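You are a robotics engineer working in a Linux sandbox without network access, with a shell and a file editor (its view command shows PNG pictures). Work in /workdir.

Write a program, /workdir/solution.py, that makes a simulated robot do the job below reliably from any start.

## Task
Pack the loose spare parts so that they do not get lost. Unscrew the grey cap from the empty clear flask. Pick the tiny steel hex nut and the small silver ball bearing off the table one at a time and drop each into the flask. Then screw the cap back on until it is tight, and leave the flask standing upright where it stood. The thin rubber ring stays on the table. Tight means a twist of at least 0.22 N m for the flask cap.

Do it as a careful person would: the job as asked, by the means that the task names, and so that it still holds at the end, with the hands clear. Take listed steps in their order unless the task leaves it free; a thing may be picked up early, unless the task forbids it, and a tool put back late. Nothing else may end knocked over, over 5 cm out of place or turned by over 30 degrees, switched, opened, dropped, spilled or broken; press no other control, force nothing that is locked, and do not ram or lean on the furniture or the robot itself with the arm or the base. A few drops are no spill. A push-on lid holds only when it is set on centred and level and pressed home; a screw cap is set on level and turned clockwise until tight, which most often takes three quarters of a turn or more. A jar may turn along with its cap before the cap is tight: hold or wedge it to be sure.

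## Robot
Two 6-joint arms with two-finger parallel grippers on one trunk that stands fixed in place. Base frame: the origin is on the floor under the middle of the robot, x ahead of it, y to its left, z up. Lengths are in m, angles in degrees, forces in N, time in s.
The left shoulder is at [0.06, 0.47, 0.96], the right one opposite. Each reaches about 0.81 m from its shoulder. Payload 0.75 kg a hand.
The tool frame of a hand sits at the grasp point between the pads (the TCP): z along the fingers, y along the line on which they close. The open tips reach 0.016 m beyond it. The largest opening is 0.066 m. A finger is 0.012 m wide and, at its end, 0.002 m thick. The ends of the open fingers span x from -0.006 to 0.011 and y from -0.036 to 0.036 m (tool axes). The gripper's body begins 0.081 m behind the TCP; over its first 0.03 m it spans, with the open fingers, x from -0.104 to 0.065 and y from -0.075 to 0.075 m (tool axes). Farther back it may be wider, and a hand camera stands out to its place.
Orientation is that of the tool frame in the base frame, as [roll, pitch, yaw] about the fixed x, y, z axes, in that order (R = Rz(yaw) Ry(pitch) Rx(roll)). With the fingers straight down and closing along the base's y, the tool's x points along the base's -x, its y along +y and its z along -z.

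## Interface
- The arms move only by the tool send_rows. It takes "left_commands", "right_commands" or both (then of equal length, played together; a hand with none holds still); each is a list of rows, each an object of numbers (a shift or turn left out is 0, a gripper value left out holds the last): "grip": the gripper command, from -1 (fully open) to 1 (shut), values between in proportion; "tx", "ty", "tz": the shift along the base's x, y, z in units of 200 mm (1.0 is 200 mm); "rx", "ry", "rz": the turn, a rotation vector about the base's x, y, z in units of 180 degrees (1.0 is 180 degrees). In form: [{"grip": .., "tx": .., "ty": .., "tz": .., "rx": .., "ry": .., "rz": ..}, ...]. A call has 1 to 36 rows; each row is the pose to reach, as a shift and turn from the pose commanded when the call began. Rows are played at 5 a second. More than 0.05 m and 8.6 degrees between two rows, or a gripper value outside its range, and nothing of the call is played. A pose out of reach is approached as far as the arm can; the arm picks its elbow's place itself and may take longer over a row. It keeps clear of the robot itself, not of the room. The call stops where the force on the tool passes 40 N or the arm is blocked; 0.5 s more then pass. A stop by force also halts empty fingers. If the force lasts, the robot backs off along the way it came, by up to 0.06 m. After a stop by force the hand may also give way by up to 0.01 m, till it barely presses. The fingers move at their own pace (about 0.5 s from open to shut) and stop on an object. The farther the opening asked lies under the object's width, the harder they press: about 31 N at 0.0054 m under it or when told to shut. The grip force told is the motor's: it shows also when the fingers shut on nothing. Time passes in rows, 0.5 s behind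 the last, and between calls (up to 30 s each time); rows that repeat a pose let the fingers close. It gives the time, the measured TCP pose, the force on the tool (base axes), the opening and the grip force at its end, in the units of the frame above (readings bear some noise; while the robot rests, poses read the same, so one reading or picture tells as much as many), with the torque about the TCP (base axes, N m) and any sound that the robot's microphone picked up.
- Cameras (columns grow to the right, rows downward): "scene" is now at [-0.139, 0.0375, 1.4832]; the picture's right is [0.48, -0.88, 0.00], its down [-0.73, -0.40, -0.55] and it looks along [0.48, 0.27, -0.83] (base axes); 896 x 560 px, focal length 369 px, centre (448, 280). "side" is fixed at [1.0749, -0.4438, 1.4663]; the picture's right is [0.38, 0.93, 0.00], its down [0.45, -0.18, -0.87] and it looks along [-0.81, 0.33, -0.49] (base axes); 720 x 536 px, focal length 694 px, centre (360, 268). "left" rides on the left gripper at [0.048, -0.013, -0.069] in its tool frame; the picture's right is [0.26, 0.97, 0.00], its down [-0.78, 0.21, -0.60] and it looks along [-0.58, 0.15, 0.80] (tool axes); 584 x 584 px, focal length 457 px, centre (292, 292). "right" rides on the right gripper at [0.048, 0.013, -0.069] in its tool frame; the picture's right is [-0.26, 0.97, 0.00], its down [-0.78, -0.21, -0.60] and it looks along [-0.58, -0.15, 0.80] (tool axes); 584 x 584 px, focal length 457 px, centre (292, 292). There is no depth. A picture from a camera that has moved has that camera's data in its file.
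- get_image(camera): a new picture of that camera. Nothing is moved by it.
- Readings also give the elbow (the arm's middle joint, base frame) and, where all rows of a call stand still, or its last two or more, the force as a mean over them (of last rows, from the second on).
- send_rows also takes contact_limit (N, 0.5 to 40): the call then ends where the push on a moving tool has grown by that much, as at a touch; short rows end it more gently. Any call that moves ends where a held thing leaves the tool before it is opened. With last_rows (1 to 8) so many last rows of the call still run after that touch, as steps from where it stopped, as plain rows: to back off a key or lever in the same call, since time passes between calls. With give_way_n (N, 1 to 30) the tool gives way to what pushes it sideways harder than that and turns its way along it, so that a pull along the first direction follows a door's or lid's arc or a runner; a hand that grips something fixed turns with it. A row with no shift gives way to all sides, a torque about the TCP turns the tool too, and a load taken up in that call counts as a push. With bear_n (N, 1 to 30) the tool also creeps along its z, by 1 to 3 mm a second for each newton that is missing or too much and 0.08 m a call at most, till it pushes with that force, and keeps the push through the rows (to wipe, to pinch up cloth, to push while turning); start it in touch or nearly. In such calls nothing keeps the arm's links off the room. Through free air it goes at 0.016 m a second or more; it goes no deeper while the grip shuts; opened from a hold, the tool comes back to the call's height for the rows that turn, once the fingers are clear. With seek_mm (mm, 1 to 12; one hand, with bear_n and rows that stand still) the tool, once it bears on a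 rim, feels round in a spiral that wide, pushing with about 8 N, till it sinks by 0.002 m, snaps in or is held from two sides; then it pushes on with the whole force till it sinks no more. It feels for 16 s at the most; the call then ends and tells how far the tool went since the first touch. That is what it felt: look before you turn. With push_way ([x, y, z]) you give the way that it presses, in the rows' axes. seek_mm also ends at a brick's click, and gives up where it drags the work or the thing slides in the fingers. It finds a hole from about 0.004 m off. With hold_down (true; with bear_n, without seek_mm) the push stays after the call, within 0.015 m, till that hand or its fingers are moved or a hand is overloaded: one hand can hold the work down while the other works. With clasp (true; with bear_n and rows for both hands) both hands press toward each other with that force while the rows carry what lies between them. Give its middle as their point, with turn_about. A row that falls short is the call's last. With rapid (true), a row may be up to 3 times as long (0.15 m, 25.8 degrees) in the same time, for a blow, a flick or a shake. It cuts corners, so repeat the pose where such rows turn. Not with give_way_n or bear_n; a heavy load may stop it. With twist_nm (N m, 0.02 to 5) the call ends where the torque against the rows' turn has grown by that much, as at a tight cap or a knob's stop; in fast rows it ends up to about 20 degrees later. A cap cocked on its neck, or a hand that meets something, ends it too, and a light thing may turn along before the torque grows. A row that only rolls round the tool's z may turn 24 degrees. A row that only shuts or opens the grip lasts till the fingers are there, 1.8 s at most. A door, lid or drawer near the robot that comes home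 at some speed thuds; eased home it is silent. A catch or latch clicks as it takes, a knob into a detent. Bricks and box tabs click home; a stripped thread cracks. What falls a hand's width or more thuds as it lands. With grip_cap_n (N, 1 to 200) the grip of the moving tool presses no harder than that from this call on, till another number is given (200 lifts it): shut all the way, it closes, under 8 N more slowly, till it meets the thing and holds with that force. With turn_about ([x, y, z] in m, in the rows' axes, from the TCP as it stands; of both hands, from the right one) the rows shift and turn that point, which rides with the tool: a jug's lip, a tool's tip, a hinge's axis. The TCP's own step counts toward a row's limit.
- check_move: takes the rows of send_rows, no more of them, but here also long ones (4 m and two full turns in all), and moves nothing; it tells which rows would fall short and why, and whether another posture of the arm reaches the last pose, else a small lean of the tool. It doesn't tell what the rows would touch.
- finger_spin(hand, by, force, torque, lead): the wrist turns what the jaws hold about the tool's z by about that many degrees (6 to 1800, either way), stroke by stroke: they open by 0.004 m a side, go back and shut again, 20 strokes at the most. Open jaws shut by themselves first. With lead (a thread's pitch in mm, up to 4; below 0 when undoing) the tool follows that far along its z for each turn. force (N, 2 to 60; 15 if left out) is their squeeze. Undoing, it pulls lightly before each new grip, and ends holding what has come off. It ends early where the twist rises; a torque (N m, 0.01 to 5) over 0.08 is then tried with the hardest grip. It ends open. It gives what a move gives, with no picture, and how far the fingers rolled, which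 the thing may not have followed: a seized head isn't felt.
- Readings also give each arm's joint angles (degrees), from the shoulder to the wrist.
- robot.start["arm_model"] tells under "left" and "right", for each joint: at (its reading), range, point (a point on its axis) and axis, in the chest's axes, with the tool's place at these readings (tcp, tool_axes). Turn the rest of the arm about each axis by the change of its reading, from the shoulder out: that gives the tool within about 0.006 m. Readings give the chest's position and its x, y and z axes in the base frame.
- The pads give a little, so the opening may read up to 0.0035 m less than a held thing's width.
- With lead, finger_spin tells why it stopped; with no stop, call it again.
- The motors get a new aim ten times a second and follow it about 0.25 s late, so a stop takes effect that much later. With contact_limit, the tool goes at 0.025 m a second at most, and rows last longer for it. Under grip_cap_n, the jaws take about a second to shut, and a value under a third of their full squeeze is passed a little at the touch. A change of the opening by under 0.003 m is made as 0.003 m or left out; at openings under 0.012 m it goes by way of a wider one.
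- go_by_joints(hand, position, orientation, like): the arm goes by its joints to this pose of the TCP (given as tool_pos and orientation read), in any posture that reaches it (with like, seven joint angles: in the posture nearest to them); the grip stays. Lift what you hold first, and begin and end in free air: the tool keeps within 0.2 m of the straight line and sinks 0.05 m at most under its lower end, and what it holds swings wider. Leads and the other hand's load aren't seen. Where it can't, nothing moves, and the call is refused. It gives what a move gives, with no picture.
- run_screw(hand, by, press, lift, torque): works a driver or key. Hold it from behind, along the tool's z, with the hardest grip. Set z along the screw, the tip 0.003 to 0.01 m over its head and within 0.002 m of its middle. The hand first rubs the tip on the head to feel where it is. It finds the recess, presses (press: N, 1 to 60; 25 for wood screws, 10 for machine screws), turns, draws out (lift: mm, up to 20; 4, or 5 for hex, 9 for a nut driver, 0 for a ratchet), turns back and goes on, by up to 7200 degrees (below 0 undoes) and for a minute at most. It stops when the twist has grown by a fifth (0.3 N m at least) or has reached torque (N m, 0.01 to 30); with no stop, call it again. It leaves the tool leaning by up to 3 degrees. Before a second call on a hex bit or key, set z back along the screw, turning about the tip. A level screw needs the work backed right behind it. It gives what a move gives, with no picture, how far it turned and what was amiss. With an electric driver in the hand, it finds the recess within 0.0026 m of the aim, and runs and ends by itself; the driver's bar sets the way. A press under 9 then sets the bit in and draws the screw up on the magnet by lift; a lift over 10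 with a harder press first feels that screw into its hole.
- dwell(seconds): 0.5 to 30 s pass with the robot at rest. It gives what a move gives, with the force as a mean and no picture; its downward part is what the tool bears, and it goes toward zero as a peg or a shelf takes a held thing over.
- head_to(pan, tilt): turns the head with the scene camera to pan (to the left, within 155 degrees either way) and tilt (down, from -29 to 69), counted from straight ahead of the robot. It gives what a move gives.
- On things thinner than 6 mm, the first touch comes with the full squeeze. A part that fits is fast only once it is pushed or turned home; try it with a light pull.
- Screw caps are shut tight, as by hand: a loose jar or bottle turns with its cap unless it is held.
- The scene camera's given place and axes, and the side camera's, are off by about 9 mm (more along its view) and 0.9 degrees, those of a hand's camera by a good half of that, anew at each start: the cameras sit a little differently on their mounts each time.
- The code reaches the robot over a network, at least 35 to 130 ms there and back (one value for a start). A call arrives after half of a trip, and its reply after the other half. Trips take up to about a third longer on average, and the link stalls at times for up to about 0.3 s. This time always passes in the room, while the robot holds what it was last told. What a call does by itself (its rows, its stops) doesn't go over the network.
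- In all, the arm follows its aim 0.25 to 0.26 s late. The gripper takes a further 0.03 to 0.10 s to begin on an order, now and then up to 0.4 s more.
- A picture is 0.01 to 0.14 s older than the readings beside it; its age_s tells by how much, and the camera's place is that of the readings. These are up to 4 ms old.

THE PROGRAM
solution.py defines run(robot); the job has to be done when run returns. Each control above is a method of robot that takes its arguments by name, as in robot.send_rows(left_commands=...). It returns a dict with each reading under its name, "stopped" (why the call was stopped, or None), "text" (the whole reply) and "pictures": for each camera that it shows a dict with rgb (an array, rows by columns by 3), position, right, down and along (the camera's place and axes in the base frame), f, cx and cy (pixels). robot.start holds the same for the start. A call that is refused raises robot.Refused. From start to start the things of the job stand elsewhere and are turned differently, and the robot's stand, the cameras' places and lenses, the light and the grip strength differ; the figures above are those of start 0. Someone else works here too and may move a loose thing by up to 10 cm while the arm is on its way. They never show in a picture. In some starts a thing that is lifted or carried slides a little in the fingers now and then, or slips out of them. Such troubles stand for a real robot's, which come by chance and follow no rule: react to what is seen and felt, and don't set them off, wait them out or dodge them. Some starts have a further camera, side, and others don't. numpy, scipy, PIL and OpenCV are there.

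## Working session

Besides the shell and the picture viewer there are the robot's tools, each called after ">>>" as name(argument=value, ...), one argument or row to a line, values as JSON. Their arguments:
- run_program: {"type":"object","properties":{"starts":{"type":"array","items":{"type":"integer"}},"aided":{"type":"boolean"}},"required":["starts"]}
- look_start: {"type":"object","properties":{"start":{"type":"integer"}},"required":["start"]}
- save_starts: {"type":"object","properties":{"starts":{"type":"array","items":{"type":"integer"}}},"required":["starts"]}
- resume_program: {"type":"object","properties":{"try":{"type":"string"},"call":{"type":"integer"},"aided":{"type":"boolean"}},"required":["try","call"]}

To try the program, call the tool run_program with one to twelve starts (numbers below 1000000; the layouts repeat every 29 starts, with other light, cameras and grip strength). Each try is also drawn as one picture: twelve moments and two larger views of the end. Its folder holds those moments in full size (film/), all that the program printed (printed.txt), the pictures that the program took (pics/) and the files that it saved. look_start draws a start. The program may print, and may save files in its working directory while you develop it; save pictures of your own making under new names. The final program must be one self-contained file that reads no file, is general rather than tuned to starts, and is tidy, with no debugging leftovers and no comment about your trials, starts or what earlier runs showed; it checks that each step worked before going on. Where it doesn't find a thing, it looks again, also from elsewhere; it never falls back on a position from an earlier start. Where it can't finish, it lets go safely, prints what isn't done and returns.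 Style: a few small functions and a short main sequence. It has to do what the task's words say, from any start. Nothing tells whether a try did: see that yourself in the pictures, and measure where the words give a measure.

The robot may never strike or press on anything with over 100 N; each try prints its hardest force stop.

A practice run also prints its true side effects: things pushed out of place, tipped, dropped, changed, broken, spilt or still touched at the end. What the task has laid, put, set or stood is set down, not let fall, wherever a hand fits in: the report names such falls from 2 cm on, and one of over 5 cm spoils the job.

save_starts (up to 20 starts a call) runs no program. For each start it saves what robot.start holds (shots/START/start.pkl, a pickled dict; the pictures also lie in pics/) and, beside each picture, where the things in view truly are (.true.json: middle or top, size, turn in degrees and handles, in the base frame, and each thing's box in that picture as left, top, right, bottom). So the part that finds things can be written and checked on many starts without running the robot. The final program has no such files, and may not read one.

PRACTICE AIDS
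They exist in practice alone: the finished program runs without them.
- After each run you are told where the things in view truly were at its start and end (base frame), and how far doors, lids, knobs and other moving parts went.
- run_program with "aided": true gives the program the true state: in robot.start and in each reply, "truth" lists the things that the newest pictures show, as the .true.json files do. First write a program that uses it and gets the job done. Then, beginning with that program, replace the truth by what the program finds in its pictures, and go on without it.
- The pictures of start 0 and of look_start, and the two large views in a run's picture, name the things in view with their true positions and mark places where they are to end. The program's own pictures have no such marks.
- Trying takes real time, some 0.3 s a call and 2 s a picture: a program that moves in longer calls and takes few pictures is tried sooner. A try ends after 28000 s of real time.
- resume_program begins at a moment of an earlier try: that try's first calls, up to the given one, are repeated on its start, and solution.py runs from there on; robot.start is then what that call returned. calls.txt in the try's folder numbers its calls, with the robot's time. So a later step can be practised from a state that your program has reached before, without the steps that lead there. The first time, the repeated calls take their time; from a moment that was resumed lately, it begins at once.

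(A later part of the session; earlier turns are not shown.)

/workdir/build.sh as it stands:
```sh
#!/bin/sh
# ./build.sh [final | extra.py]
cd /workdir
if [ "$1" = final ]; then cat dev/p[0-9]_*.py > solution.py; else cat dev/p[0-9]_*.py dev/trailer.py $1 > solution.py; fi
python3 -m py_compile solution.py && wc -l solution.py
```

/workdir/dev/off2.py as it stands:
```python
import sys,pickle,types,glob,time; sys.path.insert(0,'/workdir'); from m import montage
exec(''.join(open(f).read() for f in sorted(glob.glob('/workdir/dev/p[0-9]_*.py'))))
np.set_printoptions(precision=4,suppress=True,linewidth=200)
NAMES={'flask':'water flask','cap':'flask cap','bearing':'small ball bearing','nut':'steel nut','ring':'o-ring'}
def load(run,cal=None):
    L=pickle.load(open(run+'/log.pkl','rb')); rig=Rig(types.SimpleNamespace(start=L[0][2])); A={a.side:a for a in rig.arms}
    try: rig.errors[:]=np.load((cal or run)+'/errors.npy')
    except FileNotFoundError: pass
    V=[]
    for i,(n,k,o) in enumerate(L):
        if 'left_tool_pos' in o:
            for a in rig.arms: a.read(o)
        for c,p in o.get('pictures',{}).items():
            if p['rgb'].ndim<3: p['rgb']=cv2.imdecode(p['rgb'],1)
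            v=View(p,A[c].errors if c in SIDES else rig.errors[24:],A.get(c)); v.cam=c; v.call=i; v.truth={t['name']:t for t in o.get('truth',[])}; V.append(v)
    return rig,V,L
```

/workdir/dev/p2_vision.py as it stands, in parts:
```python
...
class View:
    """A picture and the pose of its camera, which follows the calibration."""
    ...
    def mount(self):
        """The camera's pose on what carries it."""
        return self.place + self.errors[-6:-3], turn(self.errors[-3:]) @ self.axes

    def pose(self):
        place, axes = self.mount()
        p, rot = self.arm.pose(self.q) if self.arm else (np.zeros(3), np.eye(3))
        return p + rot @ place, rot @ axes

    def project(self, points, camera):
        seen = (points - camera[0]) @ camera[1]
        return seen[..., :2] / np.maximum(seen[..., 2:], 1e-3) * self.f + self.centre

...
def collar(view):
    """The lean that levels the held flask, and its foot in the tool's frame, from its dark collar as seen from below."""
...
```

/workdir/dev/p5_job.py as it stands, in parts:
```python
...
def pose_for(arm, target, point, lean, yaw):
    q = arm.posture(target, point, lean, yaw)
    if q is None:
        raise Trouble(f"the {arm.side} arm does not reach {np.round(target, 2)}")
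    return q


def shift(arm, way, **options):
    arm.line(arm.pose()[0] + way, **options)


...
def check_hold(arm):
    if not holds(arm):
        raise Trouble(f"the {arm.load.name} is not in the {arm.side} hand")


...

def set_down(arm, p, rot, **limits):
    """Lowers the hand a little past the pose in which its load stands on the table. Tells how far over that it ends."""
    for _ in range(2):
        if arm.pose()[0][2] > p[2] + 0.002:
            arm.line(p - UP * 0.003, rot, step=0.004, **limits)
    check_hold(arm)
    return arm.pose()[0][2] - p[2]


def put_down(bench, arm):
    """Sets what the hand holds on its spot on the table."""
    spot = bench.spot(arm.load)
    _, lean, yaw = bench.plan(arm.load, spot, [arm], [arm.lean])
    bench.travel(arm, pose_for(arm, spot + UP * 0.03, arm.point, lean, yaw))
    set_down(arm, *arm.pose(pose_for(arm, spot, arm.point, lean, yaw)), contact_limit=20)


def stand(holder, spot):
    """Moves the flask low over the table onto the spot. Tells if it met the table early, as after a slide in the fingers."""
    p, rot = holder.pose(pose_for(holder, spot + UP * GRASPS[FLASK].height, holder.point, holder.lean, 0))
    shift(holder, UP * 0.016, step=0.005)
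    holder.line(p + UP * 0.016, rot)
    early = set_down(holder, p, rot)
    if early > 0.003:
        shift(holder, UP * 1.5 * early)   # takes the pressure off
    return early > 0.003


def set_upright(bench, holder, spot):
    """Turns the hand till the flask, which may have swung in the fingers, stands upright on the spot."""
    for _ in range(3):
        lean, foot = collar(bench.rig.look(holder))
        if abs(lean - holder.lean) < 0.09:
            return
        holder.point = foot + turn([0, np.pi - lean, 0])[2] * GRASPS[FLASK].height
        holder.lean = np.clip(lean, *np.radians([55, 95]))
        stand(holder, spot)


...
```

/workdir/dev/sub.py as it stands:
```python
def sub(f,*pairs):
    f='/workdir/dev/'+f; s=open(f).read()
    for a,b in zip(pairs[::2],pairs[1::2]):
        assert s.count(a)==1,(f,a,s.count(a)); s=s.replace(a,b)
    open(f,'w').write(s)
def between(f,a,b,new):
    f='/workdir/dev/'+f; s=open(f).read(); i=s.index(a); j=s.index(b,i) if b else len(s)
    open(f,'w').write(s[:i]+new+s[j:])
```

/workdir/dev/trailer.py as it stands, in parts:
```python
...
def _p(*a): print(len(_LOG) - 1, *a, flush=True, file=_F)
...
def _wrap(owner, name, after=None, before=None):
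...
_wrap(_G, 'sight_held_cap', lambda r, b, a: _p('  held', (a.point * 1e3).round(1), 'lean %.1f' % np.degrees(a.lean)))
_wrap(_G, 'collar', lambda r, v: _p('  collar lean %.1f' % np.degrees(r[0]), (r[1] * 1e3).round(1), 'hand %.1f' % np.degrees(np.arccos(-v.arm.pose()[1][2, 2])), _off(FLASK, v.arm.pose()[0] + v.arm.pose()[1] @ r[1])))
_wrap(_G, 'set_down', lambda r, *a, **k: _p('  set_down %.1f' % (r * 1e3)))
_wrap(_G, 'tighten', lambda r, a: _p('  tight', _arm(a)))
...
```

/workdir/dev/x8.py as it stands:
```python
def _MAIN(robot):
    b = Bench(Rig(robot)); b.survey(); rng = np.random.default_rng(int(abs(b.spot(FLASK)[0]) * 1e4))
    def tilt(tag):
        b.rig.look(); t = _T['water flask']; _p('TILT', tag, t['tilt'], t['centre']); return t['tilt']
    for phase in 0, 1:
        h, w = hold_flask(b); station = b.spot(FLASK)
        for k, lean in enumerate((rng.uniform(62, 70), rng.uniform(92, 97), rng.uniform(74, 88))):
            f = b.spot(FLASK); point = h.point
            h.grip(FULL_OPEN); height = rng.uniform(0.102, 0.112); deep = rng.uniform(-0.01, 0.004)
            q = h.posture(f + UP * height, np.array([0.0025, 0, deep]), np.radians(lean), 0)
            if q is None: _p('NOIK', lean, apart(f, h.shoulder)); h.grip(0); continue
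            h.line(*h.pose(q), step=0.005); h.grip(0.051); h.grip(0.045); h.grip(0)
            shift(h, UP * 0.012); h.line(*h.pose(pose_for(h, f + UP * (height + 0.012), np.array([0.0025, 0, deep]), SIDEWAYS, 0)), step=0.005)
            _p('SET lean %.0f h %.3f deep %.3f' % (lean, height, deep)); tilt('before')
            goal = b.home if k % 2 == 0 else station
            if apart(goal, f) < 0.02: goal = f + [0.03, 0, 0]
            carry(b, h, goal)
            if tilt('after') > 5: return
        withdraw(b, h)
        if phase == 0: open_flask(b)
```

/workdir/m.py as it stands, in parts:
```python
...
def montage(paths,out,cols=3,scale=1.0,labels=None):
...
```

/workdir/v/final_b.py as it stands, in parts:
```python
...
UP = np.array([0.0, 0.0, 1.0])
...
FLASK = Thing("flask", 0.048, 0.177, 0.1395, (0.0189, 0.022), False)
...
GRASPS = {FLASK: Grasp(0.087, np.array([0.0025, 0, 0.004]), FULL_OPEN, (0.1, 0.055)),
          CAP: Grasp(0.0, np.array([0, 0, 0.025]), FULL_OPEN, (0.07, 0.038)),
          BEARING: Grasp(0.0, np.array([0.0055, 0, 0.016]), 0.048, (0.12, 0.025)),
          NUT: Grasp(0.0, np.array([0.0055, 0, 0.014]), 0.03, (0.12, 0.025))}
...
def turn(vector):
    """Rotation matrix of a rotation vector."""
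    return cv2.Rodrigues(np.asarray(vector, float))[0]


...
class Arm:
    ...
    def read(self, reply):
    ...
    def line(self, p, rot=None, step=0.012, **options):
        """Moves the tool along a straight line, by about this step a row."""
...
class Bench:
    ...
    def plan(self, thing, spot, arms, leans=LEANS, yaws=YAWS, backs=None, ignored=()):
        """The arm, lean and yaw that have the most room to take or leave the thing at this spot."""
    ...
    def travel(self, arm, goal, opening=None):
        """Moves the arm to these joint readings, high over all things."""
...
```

```bash
cd /workdir && for s in 5827 5814 303 707 2918 5805 5810 5821; do echo "#### $s"; grep -E "SET|collar|TILT after|set_down|STOP|NOIK" runs/051_start$s/log.txt | cut -c1-100 | awk '{ if ($2=="SET") printf "\n"; $1=""; printf "%s |", $0 } END {print ""}' | sed 's/TILT after/=>/g; s/collar lean/C/g; s/set_down/sd/g; s/\[[^]]*\] hand/hand/g; s/(left hand).\{30,60\}|/|/g;s/(right hand).\{30,60\}|/|/g'; done
```

```text
#### 5827
 sd 0.0 |
 SET lean 64 h 0.103 deep 0.002 | sd 17.7 | C 62.5 hand 80.5 off [ 17.7 -22.8 13.1] tilt 19 | sd 4.1 | C 62.5 hand 63.1 off [ 3.8 1. -4.2] tilt 0 | => 0 [0.345, -0.055, 0.887] |
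 SET lean 93 h 0.109 deep 0.000 | sd 20.4 | C 95.0 hand 80.0 off [-5.9 19.5 8.3] tilt 12 | sd 3.0 | C 110.0 hand 96.1 off [-7.6 25.7 5.2] tilt 9 | sd 1.6 | C 110.0 hand 95.3 off [-7.7 27. 5.3] tilt 9 | sd 1.8 | => 0 [0.34, -0.104, 0.887] |
 SET lean 87 h 0.104 deep -0.001 | STOP stopped in row 11 (left hand): the force on the tool passed its limit at 40 N (the readin |
#### 5814
 sd -0.1 |
 SET lean 63 h 0.109 deep 0.003 | sd 24.7 | C 67.5 hand 80.0 off [ 9.1 14.6 5.6] tilt 20 | sd -0.7 | C 60.0 hand 67.1 off [ 7.4 14.9 7.1] tilt 7 | sd 1.1 | C 60.0 hand 60.5 off [3.9 7.8 4.3] tilt 1 | => 0 [0.408, 0.136, 0.887] |
 SET lean 96 h 0.102 deep -0.008 | sd 13.1 | C 102.5 hand 80.7 off [-14.6 -26.9 12. ] tilt 17 | sd -1.7 | C 105.0 hand 95.1 off [ -8.1 -13.5 2.9] tilt 3 | sd -0.2 | C 100.0 hand 95.1 off [-2.5 -3.7 -0.7] tilt 3 | => 1 [0.375, 0.13, 0.887] |
 SET lean 85 h 0.103 deep -0.007 | sd 16.6 | C 90.0 hand 80.8 off [ -8.4 -10.2 2.6] tilt 4 | sd -1.6 | C 85.0 hand 90.1 off [ 6.9 13.6 2.6] tilt 6 | => 0 [0.418, 0.147, 0.887] | sd 0.8 | sd -1.8 |
 SET lean 66 h 0.103 deep 0.003 | sd 21.9 | C 62.5 hand 80.0 off [17.4 27.8 8.7] tilt 18 | sd 1.0 | C 62.5 hand 62.3 off [ 2.7 4.9 -1. ] tilt 2 | => 0 [0.406, 0.14, 0.887] |
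 SET lean 94 h 0.108 deep -0.003 | sd 20.7 | C 100.0 hand 80.1 off [-12.3 -21.7 12.7] tilt 16 | sd 3.4 | C 100.0 hand 95.2 off [-0.7 -2.8 1.3] tilt 1 | => 0 [0.376, 0.129, 0.887] |
 SET lean 79 h 0.109 deep -0.008 | STOP stopped in row 7 (right hand): the force on the tool passed its limit at 40 N (the readin |
#### 303
 sd -0.4 |
 SET lean 67 h 0.102 deep -0.009 | sd 18.1 | C 65.0 hand 79.9 off [ 8.7 -22.2 7.9] tilt 17 | sd -0.1 | C 65.0 hand 64.9 off [ 1.5 -1.1 -1.6] tilt 1 | => 0 [0.267, -0.094, 0.887] |
 SET lean 96 h 0.106 deep -0.002 | sd 18.8 | C 107.5 hand 80.2 off [-19.3 40. 19.3] tilt 19 | sd 4.2 | C 102.5 hand 95.1 off [-7.1 12.4 1.1] tilt 4 | sd 0.6 | C 100.0 hand 95.5 off [-2.7 5.8 -0.5] tilt 3 | => 0 [0.335, -0.088, 0.887] |
 SET lean 82 h 0.106 deep -0.005 | sd 18.4 | C 82.5 hand 80.2 off [-1.4 1.4 -1.8] tilt 3 | => 0 [0.262, -0.08, 0.887] | sd -0.3 | sd -0.0 |
 SET lean 69 h 0.108 deep -0.002 | sd 23.6 | C 67.5 hand 79.7 off [ 4.6 -19.4 5.3] tilt 13 | sd -0.3 | C 67.5 hand 65.1 off [-2.8 2.3 -1.6] tilt 2 | => 0 [0.264, -0.082, 0.887] |
 SET lean 93 h 0.108 deep -0.006 | sd 20.2 | C 100.0 hand 80.2 off [-12. 27.6 11.3] tilt 17 | sd 1.4 | C 100.0 hand 95.4 off [-3.4 8. -0.8] tilt 2 | => 0 [0.338, -0.093, 0.887] |
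 SET lean 84 h 0.110 deep -0.003 | sd 22.9 | C 82.5 hand 80.1 off [-2.4 3.1 -1.8] tilt 2 | => 0 [0.258, -0.081, 0.887] |
#### 707
 sd 0.5 |
 SET lean 65 h 0.106 deep -0.009 | sd 20.8 | C 60.0 hand 80.4 off [ 23.1 -26.9 7.5] tilt 19 | sd -2.5 | C 57.5 hand 59.7 off [ 4.3 -5.2 -3.2] tilt 1 | => 0 [0.524, -0.069, 0.887] |
 SET lean 97 h 0.111 deep -0.005 | sd 23.0 | C 107.5 hand 79.7 off [-21.4 36.8 15.4] tilt 21 | sd 1.9 | C 102.5 hand 95.5 off [-4.9 7.8 -0.4] tilt 6 | sd -0.7 | C 102.5 hand 95.2 off [-6.4 7.9 -1.1] tilt 6 | sd -0.7 | => 0 [0.378, -0.119, 0.887] |
 SET lean 86 h 0.104 deep -0.002 | sd 16.7 | C 82.5 hand 80.7 off [ 0.9 -0.3 -2.5] tilt 2 | => 0 [0.521, -0.059, 0.887] | sd 0.2 | sd -0.6 |
 SET lean 63 h 0.112 deep 0.002 | sd 23.1 | C 57.5 hand 80.0 off [ 25.4 -28. 8.3] tilt 24 | sd 1.6 | C 50.0 hand 55.6 off [ 8.5 -9.8 3.4] tilt 16 | sd 2.1 | C 60.0 hand 55.8 off [-10.6 14.4 -2. ] tilt 15 |
#### 2918
 sd -0.1 |
 SET lean 65 h 0.103 deep 0.001 | sd 21.3 | C 60.0 hand 79.9 off [15.3 25.4 9.4] tilt 19 | sd -2.4 | C 60.0 hand 59.9 off [ 3.6 -2.2 0.5] tilt 2 | => 0 [0.304, 0.098, 0.887] |
 SET lean 97 h 0.108 deep -0.001 | sd 17.8 | C 97.5 hand 80.1 off [ -7.7 -25.2 8. ] tilt 19 | sd -1.4 | C 97.5 hand 95.2 off [ 2.4 -4.5 0.5] tilt 4 | => 0 [0.35, 0.104, 0.887] |
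 SET lean 81 h 0.103 deep -0.007 | sd 19.0 | C 80.0 hand 80.3 off [ 4.4 -0.1 -1.1] tilt 1 | => 0 [0.296, 0.085, 0.887] | sd -0.1 | sd 0.4 |
 SET lean 70 h 0.109 deep -0.009 | sd 26.7 | C 67.5 hand 80.3 off [10.3 15.7 6.4] tilt 13 | sd -0.8 | C 65.0 hand 67.4 off [ 4.3 1.8 -0.5] tilt 2 | => 0 [0.303, 0.098, 0.887] |
 SET lean 96 h 0.110 deep 0.003 | sd 22.6 | C 100.0 hand 80.3 off [ -9.6 -29.5 9.9] tilt 19 | sd 1.0 | C 97.5 hand 93.0 off [ 0.8 -6.7 2. ] tilt 7 | => 0 [0.349, 0.095, 0.887] |
 SET lean 77 h 0.107 deep -0.007 | sd 24.2 | C 72.5 hand 79.5 off [6.8 8.2 3.1] tilt 8 | sd -0.6 | C 72.5 hand 72.9 off [ 3.5 -1. -2.1] tilt 1 | => 0 [0.3, 0.099, 0.887] |
#### 5805
 sd 1.9 |
 SET lean 68 h 0.108 deep -0.004 | sd 22.6 | C 65.0 hand 79.9 off [23.7 16.7 6.3] tilt 17 | sd 1.8 | C 62.5 hand 62.6 off [1.5 7.4 0.2] tilt 4 | => 0 [0.607, -0.107, 0.887] |
 SET lean 92 h 0.108 deep -0.002 | sd 20.6 | C 92.5 hand 79.8 off [ -9.2 -14.5 5.3] tilt 14 | sd 1.5 | C 95.0 hand 90.6 off [-2.7 -3.2 2.9] tilt 3 | => 1 [0.384, 0.125, 0.887] |
 SET lean 82 h 0.109 deep -0.000 | sd 28.7 | C 80.0 hand 79.9 off [ 6.3 3.3 -2.3] tilt 0 | => 0 [0.605, -0.108, 0.887] | sd 4.9 | C 82.5 hand 81.4 off [0.4 2.4 1.3] tilt 0 | sd -0.6 |
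 SET lean 62 h 0.109 deep -0.005 | sd 22.6 | C 60.0 hand 80.0 off [27.4 17.9 4.1] tilt 25 | sd 0.8 | C 52.5 hand 57.9 off [50.4 30.5 23.2] tilt 12 | sd 16.1 | C 50.0 hand 54.3 off [ 9.2 5.7 -0.5] tilt 5 |
#### 5810
 sd -0.1 |
 SET lean 69 h 0.111 deep -0.001 | sd 28.2 | C 65.0 hand 79.9 off [ 9. -21.1 6.8] tilt 15 | sd -1.6 | C 60.0 hand 64.7 off [ 2.7 -8.3 3.8] tilt 1 | => 0 [0.308, -0.063, 0.887] |
 SET lean 94 h 0.102 deep -0.003 | sd 18.8 | C 100.0 hand 80.2 off [-16.6 32. 9.6] tilt 16 | sd -1.0 | C 97.5 hand 95.1 off [-2. 3.8 0.7] tilt 1 | => 0 [0.339, -0.16, 0.887] |
 SET lean 83 h 0.103 deep 0.003 | sd 16.0 | C 82.5 hand 80.2 off [-2.7 1.7 0.3] tilt 2 | => 0 [0.31, -0.061, 0.887] | sd -0.3 | sd -1.0 |
 SET lean 64 h 0.104 deep -0.005 | sd 19.7 | C 60.0 hand 80.0 off [ 10.6 -26.9 8.8] tilt 20 | sd -0.1 | C 57.5 hand 60.3 off [-1.4 -2.6 -0.1] tilt 4 | => 0 [0.313, -0.074, 0.887] |
 SET lean 94 h 0.106 deep -0.005 | sd 19.6 | C 92.5 hand 80.3 off [-8.1 16.8 4. ] tilt 14 | sd -0.8 | C 95.0 hand 92.7 off [-3.4 4. 0.2] tilt 2 | => 0 [0.333, -0.156, 0.887] |
 SET lean 75 h 0.104 deep 0.002 | sd 18.6 | C 75.0 hand 80.0 off [ 2.9 -7.2 1.2] tilt 5 | sd -0.0 | C 75.0 hand 75.2 off [-0.3 -1.8 -1.4] tilt 1 | => 0 [0.31, -0.065, 0.887] |
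#### 5821
 sd -0.5 |
 SET lean 67 h 0.106 deep -0.008 | STOP stopped in row 7 (left hand): the force on the tool passed its limit at 40 N (the readings |
```

```bash
cd /workdir && tail -24 runs/051_start707/log.txt | cut -c1-130; tail -22 runs/051_start5805/log.txt | cut -c1-130;  tail -9 runs/051_start5821/log.txt | cut -c1-130
```

```text
211   set_down 23.1
212   line [ -4.2   5.7 -36.6] l [ 0.5258 -0.0676  0.9107] w 0.0450 F [  9.5 -15.   -5.1] tw -0.29 q7 1
213   collar lean 57.5 [97.7  1.  59. ] hand 80.0 off [ 25.4 -28.    8.3] tilt 24
214   line [ -2.5   4.3 -17.4] l [ 0.5233 -0.0633  0.9093] w 0.0448 F [ 10.1 -15.1  -9.3] tw -0.00 q7 0
215   line [ -1.3   3.6 -14.4] l [ 0.5264 -0.0685  0.9134] w 0.0448 F [-16.3  19.4   0.5] tw 0.10 q7 1
215   set_down 1.6
216   collar lean 50.0 [87.9 -1.  71.7] hand 55.6 off [ 8.5 -9.8  3.4] tilt 16
217   line [ -2.    2.  -14.2] l [ 0.5244 -0.0665  0.9151] w 0.0448 F [  4.3  -2.9 -10.1] tw -0.10 q7 1
218   line [ 1.8  1.8 -1.3] l [ 0.5287 -0.0663  0.9258] w 0.0448 F [  2.1  -1.9 -10.4] tw -0.08 q7 1
219   line [2.8 1.4 5.3] l [ 0.5297 -0.0668  0.9134] w 0.0448 F [ 1.7 -0.6  7.5] tw -0.07 q7 2
220   line [ 1.9 -0.2  5.1] l [ 0.5288 -0.0683  0.9132] w 0.0448 F [ 3.  -2.9  9.3] tw 0.21 q7 -0
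220   set_down 2.1
221   collar lean 60.0 [109.8   0.   48.8] hand 55.8 off [-10.6  14.4  -2. ] tilt 15
222   grip 0.066 l [ 0.5285 -0.0689  0.9137] w 0.0656 F [-3.1  3.1 -0.2] tw 0.12 q7 -1
224   pin l flask [ 0.5152 -0.0437  0.7942] 0.22 off [ 13.2 -20.7  -0.8] tilt 90
225   line [-0.5  1.5 -1.3] l [ 0.4788 -0.0018  0.8917] w 0.0656 F [-9.1 10.3  6. ] tw 0.05 q7 1
226   pin l flask [ 0.5022 -0.0452  0.794 ] 0.29 off [  0.2 -22.2  -1. ] tilt 90
228   settle [-0.7  0.1  1.6]
229   line [0.  1.3 0.8] l [ 0.5025 -0.0442  0.885 ] w 0.0656 F [-11.7  12.7   5.4] tw -0.06 q7 1
230   grip 0.051 l [ 0.5024 -0.0447  0.8835] w 0.0508 F [-6.   8.4  3.6] tw 0.07 q7 1
231   grip 0.045 l [ 0.5027 -0.0448  0.8834] w 0.0448 F [-4.   6.8  5.5] tw 0.01 q7 0
232   grip 0.000 l [ 0.5029 -0.0448  0.8835] w 0.0000 F [-3.7  5.8  5.8] tw 0.03 q7 -0
232 !! TROUBLE the flask is not in the left hand
232 end; sim time 421.4 cpu 33
217   line [ -4.8  -4.1 -17.2] r [ 0.6052 -0.1071  0.9088] w 0.0429 F [13.5  9.  -9.5] tw -0.03 q7 0
218   line [ -4.3  -3.6 -15.2] r [ 0.6163 -0.0968  0.9148] w 0.0429 F [-16.6 -11.8   0.5] tw 0.02 q7 2
218   set_down 0.8
219   collar lean 52.5 [53.7 -1.  86.9] hand 57.9 off [50.4 30.5 23.2] tilt 12
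220   line [ 0.   0.  -9.3] r [ 0.6163 -0.0968  0.9215] w 0.0429 F [ -0.2   2.  -10.1] tw -0.08 q7 1
221   line [ 0.3 -1.1  4.5] r [ 0.5792 -0.1223  0.9153] w 0.0429 F [17.1  8.4 -6. ] tw 0.02 q7 5
222   line [ 1.3  2.7 19. ] r [ 0.5801 -0.1185  0.9108] w 0.0429 F [-5.3 -4.5 11. ] tw -0.08 q7 13
223   line [ 3.8  3.5 19.1] r [ 0.5827 -0.1177  0.9109] w 0.0429 F [-8.9 -6.6 18. ] tw -0.04 q7 24
223   set_down 16.1
224   line [ -4.2  -3.8 -25.8] r [ 0.5784 -0.1216  0.9093] w 0.0429 F [-0.1 -0.2 -7.7] tw -0.10 q7 6
225   collar lean 50.0 [92.9  0.  60.7] hand 54.3 off [ 9.2  5.7 -0.5] tilt 5
226   grip 0.066 r [ 0.5779 -0.1214  0.9099] w 0.0659 F [ 6.6  4.9 -4.1] tw -0.05 q7 6
228   pin r flask [ 0.6115 -0.1042  0.7969] 0.32 off [43.5 20.8 -3.1] tilt 0
229   line [-0.8 -0.7 -6.9] r [ 0.5658 -0.1347  0.8887] w 0.0659 F [-11.1  -6.9   4.5] tw -0.02 q7 1
230   pin r flask [ 0.6154 -0.0991  0.797 ] 0.26 off [47.4 25.9 -3. ] tilt 0
232   settle [0.7 0.3 0.1]
233   line [-2.8 -0.3 -6.6] r [ 0.613  -0.0992  0.8805] w 0.0659 F [-13.7  -8.8   5.3] tw -0.03 q7 2
234   grip 0.051 r [ 0.6137 -0.0989  0.8808] w 0.0510 F [-9.6 -6.9  4.6] tw 0.00 q7 1
235   grip 0.045 r [ 0.6131 -0.0975  0.8801] w 0.0448 F [-9.7 -6.4  6.4] tw -0.05 q7 2
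236   grip 0.000 r [ 0.6136 -0.0978  0.8806] w 0.0346 F [-7.3 -3.5  3.3] tw 0.07 q7 2
236 !! TROUBLE the flask is not in the right hand
236 end; sim time 457.0 cpu 38
64 SET lean 67 h 0.106 deep -0.008
65 TILT before 13 [0.385, -0.126, 0.895]
65 ==carry left 
66   line [-1.9 -0.7 -2.9] l [ 0.3793 -0.1345  0.9308] w 0.0432 F [  5.5 -11.2 -11.5] tw -0.01 q7 2
67   line [ 1.3 -4.  11.5] l [0.4699 0.2063 0.9127] w 0.0432 F [ 8.9 -8.  -7.7] tw -0.07 q7 2
68   line [ 4.9 -3.3 30.3] l [0.4734 0.207  0.9125] w 0.0432 F [-9.3  1.6 27.9] tw -0.19 q7 2
69   STOP stopped in row 7 (left hand): the force on the tool passed its limit at 40 N (the readings are from after the stop); the
69 !! TROUBLE the left arm was stopped in row 7 (left hand): the force on the tool passed its limit at 40 N (the readings are from
69 end; sim time 134.1 cpu 23
```

```bash
cd /workdir && python3 - <<'E'
exec(open('dev/sub.py').read())
between('p5_job.py','def set_down(','def set_upright','''def put_down(bench, arm):
    """Sets what the hand holds on its spot on the table."""
    spot = bench.spot(arm.load)
    _, lean, yaw = bench.plan(arm.load, spot, [arm], [arm.lean])
    bench.travel(arm, pose_for(arm, spot + UP * 0.03, arm.point, lean, yaw))
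    p, rot = arm.pose(pose_for(arm, spot, arm.point, lean, yaw))
    for _ in range(2):   # friction may end the first go early
        if arm.pose()[0][2] > p[2] + 0.002:
            arm.line(p - UP * 0.003, rot, step=0.004, contact_limit=20)
    check_hold(arm)


def stand(holder, spot):
    """Moves the flask low over the table onto the spot. Tells if it met the table early, as after a slide in the fingers."""
    p, rot = holder.pose(pose_for(holder, spot + UP * GRASPS[FLASK].height, holder.point, holder.lean, 0))
    shift(holder, UP * 0.016, step=0.005)
    holder.line(p + UP * 0.016, rot)
    holder.line(p - UP * 0.003, rot, step=0.004)
    if holder.pose()[0][2] > p[2] + 0.002:
        shift(holder, -UP * 0.005)
    check_hold(holder)
    early = holder.pose()[0][2] - p[2]
    if early > 0.003:
        shift(holder, UP * early)   # takes the pressure off
    return early > 0.003


''')
s=open('dev/trailer.py').read()
s=s.replace("_wrap(_G, 'set_down', lambda r, *a, **k: _p('  set_down %.1f' % (r * 1e3)))","_wrap(_G, 'stand', lambda r, *a, **k: _p('  stand', r))")
open('dev/trailer.py','w').write(s)
s=open('dev/x8.py').read()
s=s.replace("rng.uniform(0.102, 0.112)","rng.uniform(0.1 if lean > 88 else 0.093, 0.112)").replace("* 1e4))","* 1e4) + 1)")
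open('dev/x8.py','w').write(s)
E
cat > tl.sh <<'E'
#!/bin/sh
for d in runs/$1_start*; do echo "#### $d"; grep -E "SET|collar|TILT|stand|STOP|NOIK|TROUBLE" $d/log.txt | cut -c1-100 | awk '{ if ($2=="SET") printf "\n"; $1=""; printf "%s |", $0 } END {print ""}' | sed 's/TILT after \([0-9]*\) \[[^]]*\]/=> \1/g; s/TILT before \([0-9]*\) \[[^]]*\]/t\1/g; s/collar lean/C/g; s/stand True/S/g; s/ stand False |//g; s/\[[^]]*\] hand/hand/g; s/ off \[[^]]*\]//g; s/SET lean//g; s/deep//g'; done
E
chmod +x tl.sh; ./build.sh dev/x8.py
```

```text
1114 solution.py
```

>>> run_program(
  starts=[5827,5814,707,5805,5821,5803],
  aided=true,
)

```text
start 5827: the program ran to its end; ended at 520 s after 297 calls; force stops 0; side effects: none; picture: runs/052_start5827/film.png
truly, at the start (base frame, m): water flask middle [0.345, -0.059, 0.887], turned -75.0 degrees; small ball bearing middle [0.298, 0.024, 0.804], turned 138.0 degrees; steel nut middle [0.455, -0.206, 0.802], turned -42.0 degrees; flask cap middle [0.345, -0.059, 0.959], turned -75.0 degrees
truly, at the end (base frame, m): water flask middle [0.345, -0.062, 0.887], turned -72.0 degrees; small ball bearing middle [0.298, 0.024, 0.804], turned 138.0 degrees; steel nut middle [0.455, -0.206, 0.802], turned -42.0 degrees; flask cap middle [0.384, -0.352, 0.818], turned 51.0 degrees

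start 5814: the program ran to its end; ended at 408 s after 233 calls; force stops 0; side effects: water flask tipped; water flask was pushed out of place; picture: runs/052_start5814/film.png
truly, at the start (base frame, m): water flask middle [0.411, 0.133, 0.887], turned -49.0 degrees; small ball bearing middle [0.463, 0.239, 0.804], turned 30.0 degrees; steel nut middle [0.501, -0.045, 0.802], turned -42.0 degrees; flask cap middle [0.411, 0.133, 0.959], turned -49.0 degrees
truly, at the end (base frame, m): water flask middle [0.326, 0.117, 0.824], turned -76.0 degrees; small ball bearing middle [0.463, 0.239, 0.804], turned 30.0 degrees; steel nut middle [0.501, -0.045, 0.802], turned -42.0 degrees; flask cap middle [0.361, 0.352, 0.818], turned 137.0 degrees
Traceback (most recent call last):
  File "solution.py", line 1079, in run
    try: (_G.get('_MAIN') or _RUN)(_Log(robot))
         ~~~~~~~~~~~~~~~~~~~~~~~~~^^^^^^^^^^^^^
  File "solution.py", line 1111, in _MAIN
    carry(b, h, goal)
    ~~~~~^^^^^^^^^^^^
  File "solution.py", line 1053, in g
    r = f(*a, **k)
  File "solution.py", line 805, in carry
    take(bench, FLASK, holder, SIDEWAYS, 0)
    ~~~~^^^^^^^^^^^^^^^^^^^^^^^^^^^^^^^^^^^
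  File "solution.py", line 729, in take
    bench.sight(arm, thing)
    ~~~~~~~~~~~^^^^^^^^^^^^
  File "solution.py", line 603, in sight
    raise Trouble(f"the {thing.name} is not where it was")
<run_path>.Trouble: the flask is not where it was

start 707: the program ran to its end; ended at 504 s after 276 calls; force stops 0; side effects: none; picture: runs/052_start707/film.png
truly, at the start (base frame, m): water flask middle [0.525, -0.066, 0.887], turned 142.0 degrees; small ball bearing middle [0.554, 0.082, 0.804], turned 49.0 degrees; steel nut middle [0.572, -0.169, 0.802], turned 156.0 degrees; flask cap middle [0.525, -0.066, 0.959], turned 142.0 degrees
truly, at the end (base frame, m): water flask middle [0.525, -0.069, 0.887], turned 142.0 degrees; small ball bearing middle [0.554, 0.082, 0.804], turned 49.0 degrees; flask cap middle [0.407, -0.29, 0.818], turned -102.0 degrees

start 5805: the program ran to its end; ended at 216 s after 120 calls; force stops 0; side effects: water flask tipped; water flask was pushed out of place; water flask is still touched; picture: runs/052_start5805/film.png
truly, at the start (base frame, m): water flask middle [0.604, -0.107, 0.887], turned -172.0 degrees; small ball bearing middle [0.512, 0.113, 0.804], turned -37.0 degrees; steel nut middle [0.659, -0.201, 0.802], turned 126.0 degrees; flask cap middle [0.604, -0.107, 0.959], turned -172.0 degrees
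truly, at the end (base frame, m): water flask middle [0.357, 0.086, 0.823], turned 147.0 degrees; small ball bearing middle [0.512, 0.113, 0.804], turned -37.0 degrees; steel nut middle [0.659, -0.201, 0.802], turned 126.0 degrees; flask cap middle [0.396, 0.147, 0.823], turned 147.0 degrees
Traceback (most recent call last):
  File "solution.py", line 1079, in run
    try: (_G.get('_MAIN') or _RUN)(_Log(robot))
         ~~~~~~~~~~~~~~~~~~~~~~~~~^^^^^^^^^^^^^
  File "solution.py", line 1111, in _MAIN
    carry(b, h, goal)
    ~~~~~^^^^^^^^^^^^
  File "solution.py", line 1053, in g
    r = f(*a, **k)
  File "solution.py", line 805, in carry
    take(bench, FLASK, holder, SIDEWAYS, 0)
    ~~~~^^^^^^^^^^^^^^^^^^^^^^^^^^^^^^^^^^^
  File "solution.py", line 734, in take
    close_on(bench, arm, thing, lean)
    ~~~~~~~~^^^^^^^^^^^^^^^^^^^^^^^^^
  File "solution.py", line 709, in close_on
    check_hold(arm)
    ~~~~~~~~~~^^^^^
  File "solution.py", line 700, in check_hold
    raise Trouble(f"the {arm.load.name} is not in the {arm.side} hand")
<run_path>.Trouble: the flask is not in the right hand

start 5821: the program ran to its end; ended at 541 s after 284 calls; force stops 0; side effects: none; picture: runs/052_start5821/film.png
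truly, at the start (base frame, m): water flask middle [0.468, 0.218, 0.887], turned 92.0 degrees; small ball bearing middle [0.393, 0.247, 0.804], turned 93.0 degrees; steel nut middle [0.569, -0.063, 0.802], turned -114.0 degrees; flask cap middle [0.468, 0.218, 0.959], turned 92.0 degrees
truly, at the end (base frame, m): water flask middle [0.465, 0.218, 0.887], turned 93.0 degrees; small ball bearing middle [0.393, 0.247, 0.804], turned 93.0 degrees; steel nut middle [0.569, -0.063, 0.802], turned -114.0 degrees; flask cap middle [0.473, -0.263, 0.818], turned -158.0 degrees

start 5803: the program ran to its end; ended at 503 s after 294 calls; force stops 0; side effects: none; picture: runs/052_start5803/film.png
truly, at the start (base frame, m): water flask middle [0.305, 0.009, 0.887], turned 33.0 degrees; small ball bearing middle [0.321, 0.111, 0.804], turned -81.0 degrees; steel nut middle [0.419, -0.213, 0.802], turned 40.0 degrees; flask cap middle [0.305, 0.009, 0.959], turned 33.0 degrees; o-ring middle [0.486, -0.25, 0.801], turned -90.0 degrees
truly, at the end (base frame, m): water flask middle [0.304, 0.011, 0.887], turned 34.0 degrees; small ball bearing middle [0.321, 0.111, 0.804], turned -81.0 degrees; steel nut middle [0.419, -0.213, 0.802], turned 40.0 degrees; flask cap middle [0.339, -0.322, 0.818], turned 167.0 degrees
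```

```bash
cd /workdir && ./tl.sh 052
```

```text
#### runs/052_start5803

  65 h 0.097  -0.004 | t15 | S | C 72.5 hand 83.7 tilt 12 | C 72.5 hand 72.5 tilt 1 | => 0 |
  96 h 0.109  -0.010 | t15 | S | C 107.5 hand 82.9 tilt 21 | C 105.0 hand 95.3 tilt 8 | C 110.0 hand 95.0 tilt 9 | STOP stopped in row 5 (left hand): the held thing left the tool; the commanded pose is now the | !! TROUBLE the left arm was stopped in row 5 (left hand): the held thing left the tool; the comm | => 0 |
  79 h 0.104  -0.001 | t4 | S | C 82.5 hand 83.2 tilt 2 | => 1 |
  66 h 0.103  -0.000 | t17 | S | C 70.0 hand 83.2 tilt 14 | C 70.0 hand 70.1 tilt 0 | => 0 |
  94 h 0.104  -0.006 | t13 | S | C 100.0 hand 83.4 tilt 17 | C 102.5 hand 95.6 tilt 4 | C 97.5 hand 96.1 tilt 4 | => 0 |
  87 h 0.094  0.001 | t5 | S | C 85.0 hand 82.6 tilt 3 | => 1 |
#### runs/052_start5805

  62 h 0.111  0.003 | t18 | S | C 65.0 hand 83.1 tilt 18 | C 65.0 hand 64.6 tilt 2 | => 1 |
  97 h 0.110  -0.005 | t16 | S | C 95.0 hand 81.9 tilt 46 | C 70.0 hand 95.5 tilt 33 | C 52.5 hand 69.9 tilt 58 | !! TROUBLE the flask is not in the right hand |
#### runs/052_start5814

  67 h 0.107  -0.005 | t14 | S | C 75.0 hand 82.3 tilt 9 | C 75.0 hand 74.7 tilt 1 | STOP stopped in row 2 (right hand): the held thing left the tool; the commanded pose is now the | !! TROUBLE the right arm was stopped in row 2 (right hand): the held thing left the tool; the com | => 0 |
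  94 h 0.100  -0.000 | t12 | S | C 97.5 hand 82.6 tilt 13 | C 95.0 hand 95.1 tilt 1 | => 0 |
  80 h 0.096  -0.007 | t2 | S | C 82.5 hand 82.8 tilt 1 | => 0 | STOP stopped in row 3 (right hand): the held thing left the tool; the commanded pose is now th | !! TROUBLE the right arm was stopped in row 3 (right hand): the held thing left the tool; the co |
  68 h 0.100  -0.008 | t13 | S | C 70.0 hand 83.0 tilt 11 | C 72.5 hand 70.2 tilt 2 | => 0 |
  92 h 0.110  -0.001 | t12 | S | C 77.5 hand 82.1 tilt 13 | !! TROUBLE the flask is not where it was |
#### runs/052_start5821
 STOP stopped in row 4 (left hand): the held thing left the tool; the commanded pose is now the | !! TROUBLE the left arm was stopped in row 4 (left hand): the held thing left the tool; the comma |
  64 h 0.096  -0.002 | t17 | S | C 70.0 hand 82.9 tilt 14 | C 77.5 hand 70.3 tilt 1 | C 72.5 hand 77.9 tilt 7 | => 0 |
  93 h 0.106  -0.006 | t12 | S | C 100.0 hand 82.8 tilt 17 | C 102.5 hand 95.5 tilt 4 | C 105.0 hand 95.1 tilt 5 | => 0 |
  81 h 0.109  0.003 | t0 | S | C 85.0 hand 82.8 tilt 3 | => 0 |
  70 h 0.106  -0.007 | t11 | S | C 77.5 hand 83.1 tilt 6 | => 0 |
  93 h 0.110  -0.005 | t12 | S | C 100.0 hand 82.8 tilt 14 | C 97.5 hand 95.9 tilt 1 | => 0 |
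  77 h 0.100  -0.002 | t4 | S | C 85.0 hand 83.3 tilt 1 | => 0 |
#### runs/052_start5827

  63 h 0.098  -0.007 | t18 | S | C 67.5 hand 82.6 tilt 15 | C 67.5 hand 67.6 tilt 1 | => 1 |
  97 h 0.109  -0.001 | t16 | S | C 107.5 hand 83.4 tilt 20 | C 107.5 hand 95.3 tilt 9 | C 110.0 hand 95.5 tilt 8 | => 0 |
  81 h 0.099  -0.001 | t1 | S | C 82.5 hand 82.6 tilt 3 | => 0 |
  66 h 0.106  -0.000 | t15 | S | C 67.5 hand 82.6 tilt 16 | C 67.5 hand 67.4 tilt 0 | => 0 |
  94 h 0.108  -0.000 | t13 | S | C 102.5 hand 82.5 tilt 19 | C 102.5 hand 95.6 tilt 5 | C 102.5 hand 95.6 tilt 6 | => 0 |
  86 h 0.108  -0.008 | t4 | S | C 87.5 hand 82.5 tilt 5 | C 87.5 hand 87.8 tilt 1 | => 0 |
#### runs/052_start707

  70 h 0.110  0.000 | t11 | S | C 75.0 hand 82.9 tilt 8 | C 75.0 hand 75.1 tilt 0 | => 0 |
  93 h 0.104  -0.003 | t10 | S | C 92.5 hand 83.3 tilt 9 | C 97.5 hand 92.4 tilt 0 | => 1 |
  88 h 0.102  -0.006 | t7 | S | C 92.5 hand 82.9 tilt 5 | C 87.5 hand 92.9 tilt 5 | => 0 |
  63 h 0.109  -0.004 | t17 | S | C 67.5 hand 83.0 tilt 16 | C 67.5 hand 67.5 tilt 1 | => 0 |
  95 h 0.105  -0.009 | t15 | S | C 97.5 hand 82.7 tilt 16 | C 100.0 hand 95.1 tilt 4 | => 0 |
  88 h 0.111  -0.008 | t8 | S | C 87.5 hand 82.5 tilt 5 | C 87.5 hand 87.7 tilt 0 | => 0 |
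```

```bash
cd /workdir && tail -13 runs/052_start5814/log.txt | cut -c1-125; grep -A9 "SET lean 97" runs/052_start5805/log.txt | cut -c1-125; cat > dev/mkheld2.py <<'E'
exec(open('dev/off2.py').read())
import re
D=pickle.load(open('held.pkl','rb'))[:128]
for run in sorted(glob.glob('runs/05[12]_start*')):
    rig,V,L=load(run)
    for l in open(run+'/log.txt'):
        m=re.match(r'(\d+) +collar lean ([\d.]+) .* hand ([\d.]+) off .* tilt (\d+)',l)
        if not m: continue
        v=[v for v in V if v.call==int(m.group(1))][0]; p,rot=v.arm.pose(v.q); est,hand,tilt=map(float,m.groups()[1:])
        sign=np.sign(est-hand) or 1
        if 5814==int(run.split('start')[1]) and est==77.5: sign=1
        if tilt>30: continue
        D.append(dict(rgb=v.rgb,f=v.f,centre=v.centre,mount=v.mount(),lean=np.radians(hand+sign*tilt),tilt=tilt,run=run,call=v.call,p=p,rot=rot,est=est,hand=hand))
pickle.dump(D,open('held2.pkl','wb')); print(len(D))
bad=[(k,d) for k,d in enumerate(D) if 'est' in d and abs(d['est']-np.degrees(d['lean']))>5.5]
print([(k,d['run'][5:],d['est'],round(np.degrees(d['lean'])),d['tilt']) for k,d in bad])
def mk(d):
    v=View.__new__(View); v.rgb=d['rgb']; v.grey=cv2.cvtColor(v.rgb,cv2.COLOR_RGB2GRAY); v.f=d['f']; v.centre=d['centre']; v.mount=lambda:d['mount']; return v
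ims=[];lab=[]
for k,d in bad:
    v=mk(d); lean,foot=collar(v); axes=turn([0,np.pi-lean,0]); m=foot+axes[2]*FLASK.level; a=np.linspace(0,2*np.pi,40)
    im=v.rgb[...,::-1].copy()
    for r in FLASK.rings:
        for px in v.project(m+r*np.c_[np.cos(a),np.sin(a),0*a]@axes,v.mount()): cv2.circle(im,tuple(np.int32(px).tolist()),2,(0,255,0),-1)
    ims.append(im); lab.append('%d true %.0f est %.0f'%(k,np.degrees(d['lean']),np.degrees(lean)))
montage(ims,'held.png',4,.6,lab)
E
python3 dev/mkheld2.py
```

```text
223   line [-1.   1.3  3.8] r [0.4148 0.1387 0.9395] w 0.0431 F [  2.7   6.7 -11. ] tw 0.07 q7 1
224   line [13.1  0.3 30.4] r [0.3924 0.1352 0.9344] w 0.0431 F [11.1 14.2 12.4] tw -0.40 q7 -1
225   line [-0.   5.1 45.1] r [0.3793 0.1399 0.9302] w 0.0443 F [ -2.9 -11.2  31.9] tw -0.60 q7 -0
226   line [-0.7  2.   5. ] r [0.3787 0.1419 0.9301] w 0.0443 F [ -6.3 -17.4  33.1] tw -0.66 q7 0
227   line [ -5.7  -6.  -42.7] r [0.3729 0.136  0.9296] w 0.0443 F [ 9.8 15.5 -4.3] tw -0.19 q7 2
227   stand True
228   collar lean 77.5 [113.2  -1.   34.2] hand 82.1 off [ 6.8 27.6 16.8] tilt 13
229   grip 0.066 r [0.37   0.1357 0.9274] w 0.0660 F [ 5.6 10.  -3.5] tw -0.08 q7 2
231   pin r flask [0.3749 0.147  0.7994] 0.20 off [48.9 30.   9.4] tilt 90
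232   line [ -2.   -2.1 -22.7] r [0.3483 0.0969 0.8754] w 0.0660 F [ -7.2 -15.3   6.1] tw 0.06 q7 1
233   pin r flask [0.3607 0.1537 0.7986] 0.09 off [34.7 36.7  8.6] tilt 90
233 !! TROUBLE the flask is not where it was
233 end; sim time 408.1 cpu 33
92 SET lean 97 h 0.110 deep -0.005
93 TILT before 16 [0.593, -0.112, 0.888]
93 ==carry right 
94   line [ 0.4 -0.6 -1.4] r [ 0.6108 -0.1001  0.9426] w 0.0429 F [  0.4  -0.7 -10.9] tw -0.06 q7 1
95   line [ 0.9 -0.7  4. ] r [0.3908 0.136  0.9125] w 0.0429 F [ -7.4 -15.8   6.7] tw -0.09 q7 2
96   line [-0.   3.  13.7] r [0.3899 0.1396 0.9032] w 0.0427 F [ -7.1 -12.9  14. ] tw -0.02 q7 2
97   line [0.8 1.4 5.6] r [0.3907 0.141  0.9039] w 0.0427 F [ -7.4 -14.3  15.2] tw -0.15 q7 2
98   line [ -1.9  -0.8 -10.9] r [0.3888 0.1402 0.9044] w 0.0429 F [ 10.   16.8 -10. ] tw -0.03 q7 2
98   stand True
99   collar lean 95.0 [119.    1.   -3.2] hand 81.9 off [ 3.9 14.5 -5. ] tilt 46
254
[(141, '051_start303', 107.5, 99, 19.0), (157, '051_start5805', 52.5, 46, 12.0), (170, '051_start5814', 67.5, 60, 20.0), (174, '051_start5814', 105.0, 98, 3.0), (186, '051_start5827', 110.0, 104, 9.0), (189, '051_start707', 107.5, 101, 21.0), (194, '051_start707', 50.0, 40, 16.0), (195, '051_start707', 60.0, 71, 15.0), (200, '052_start5803', 110.0, 104, 9.0), (217, '052_start5814', 77.5, 95, 13.0), (219, '052_start5821', 77.5, 71, 1.0), (233, '052_start5827', 110.0, 104, 8.0)]
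```

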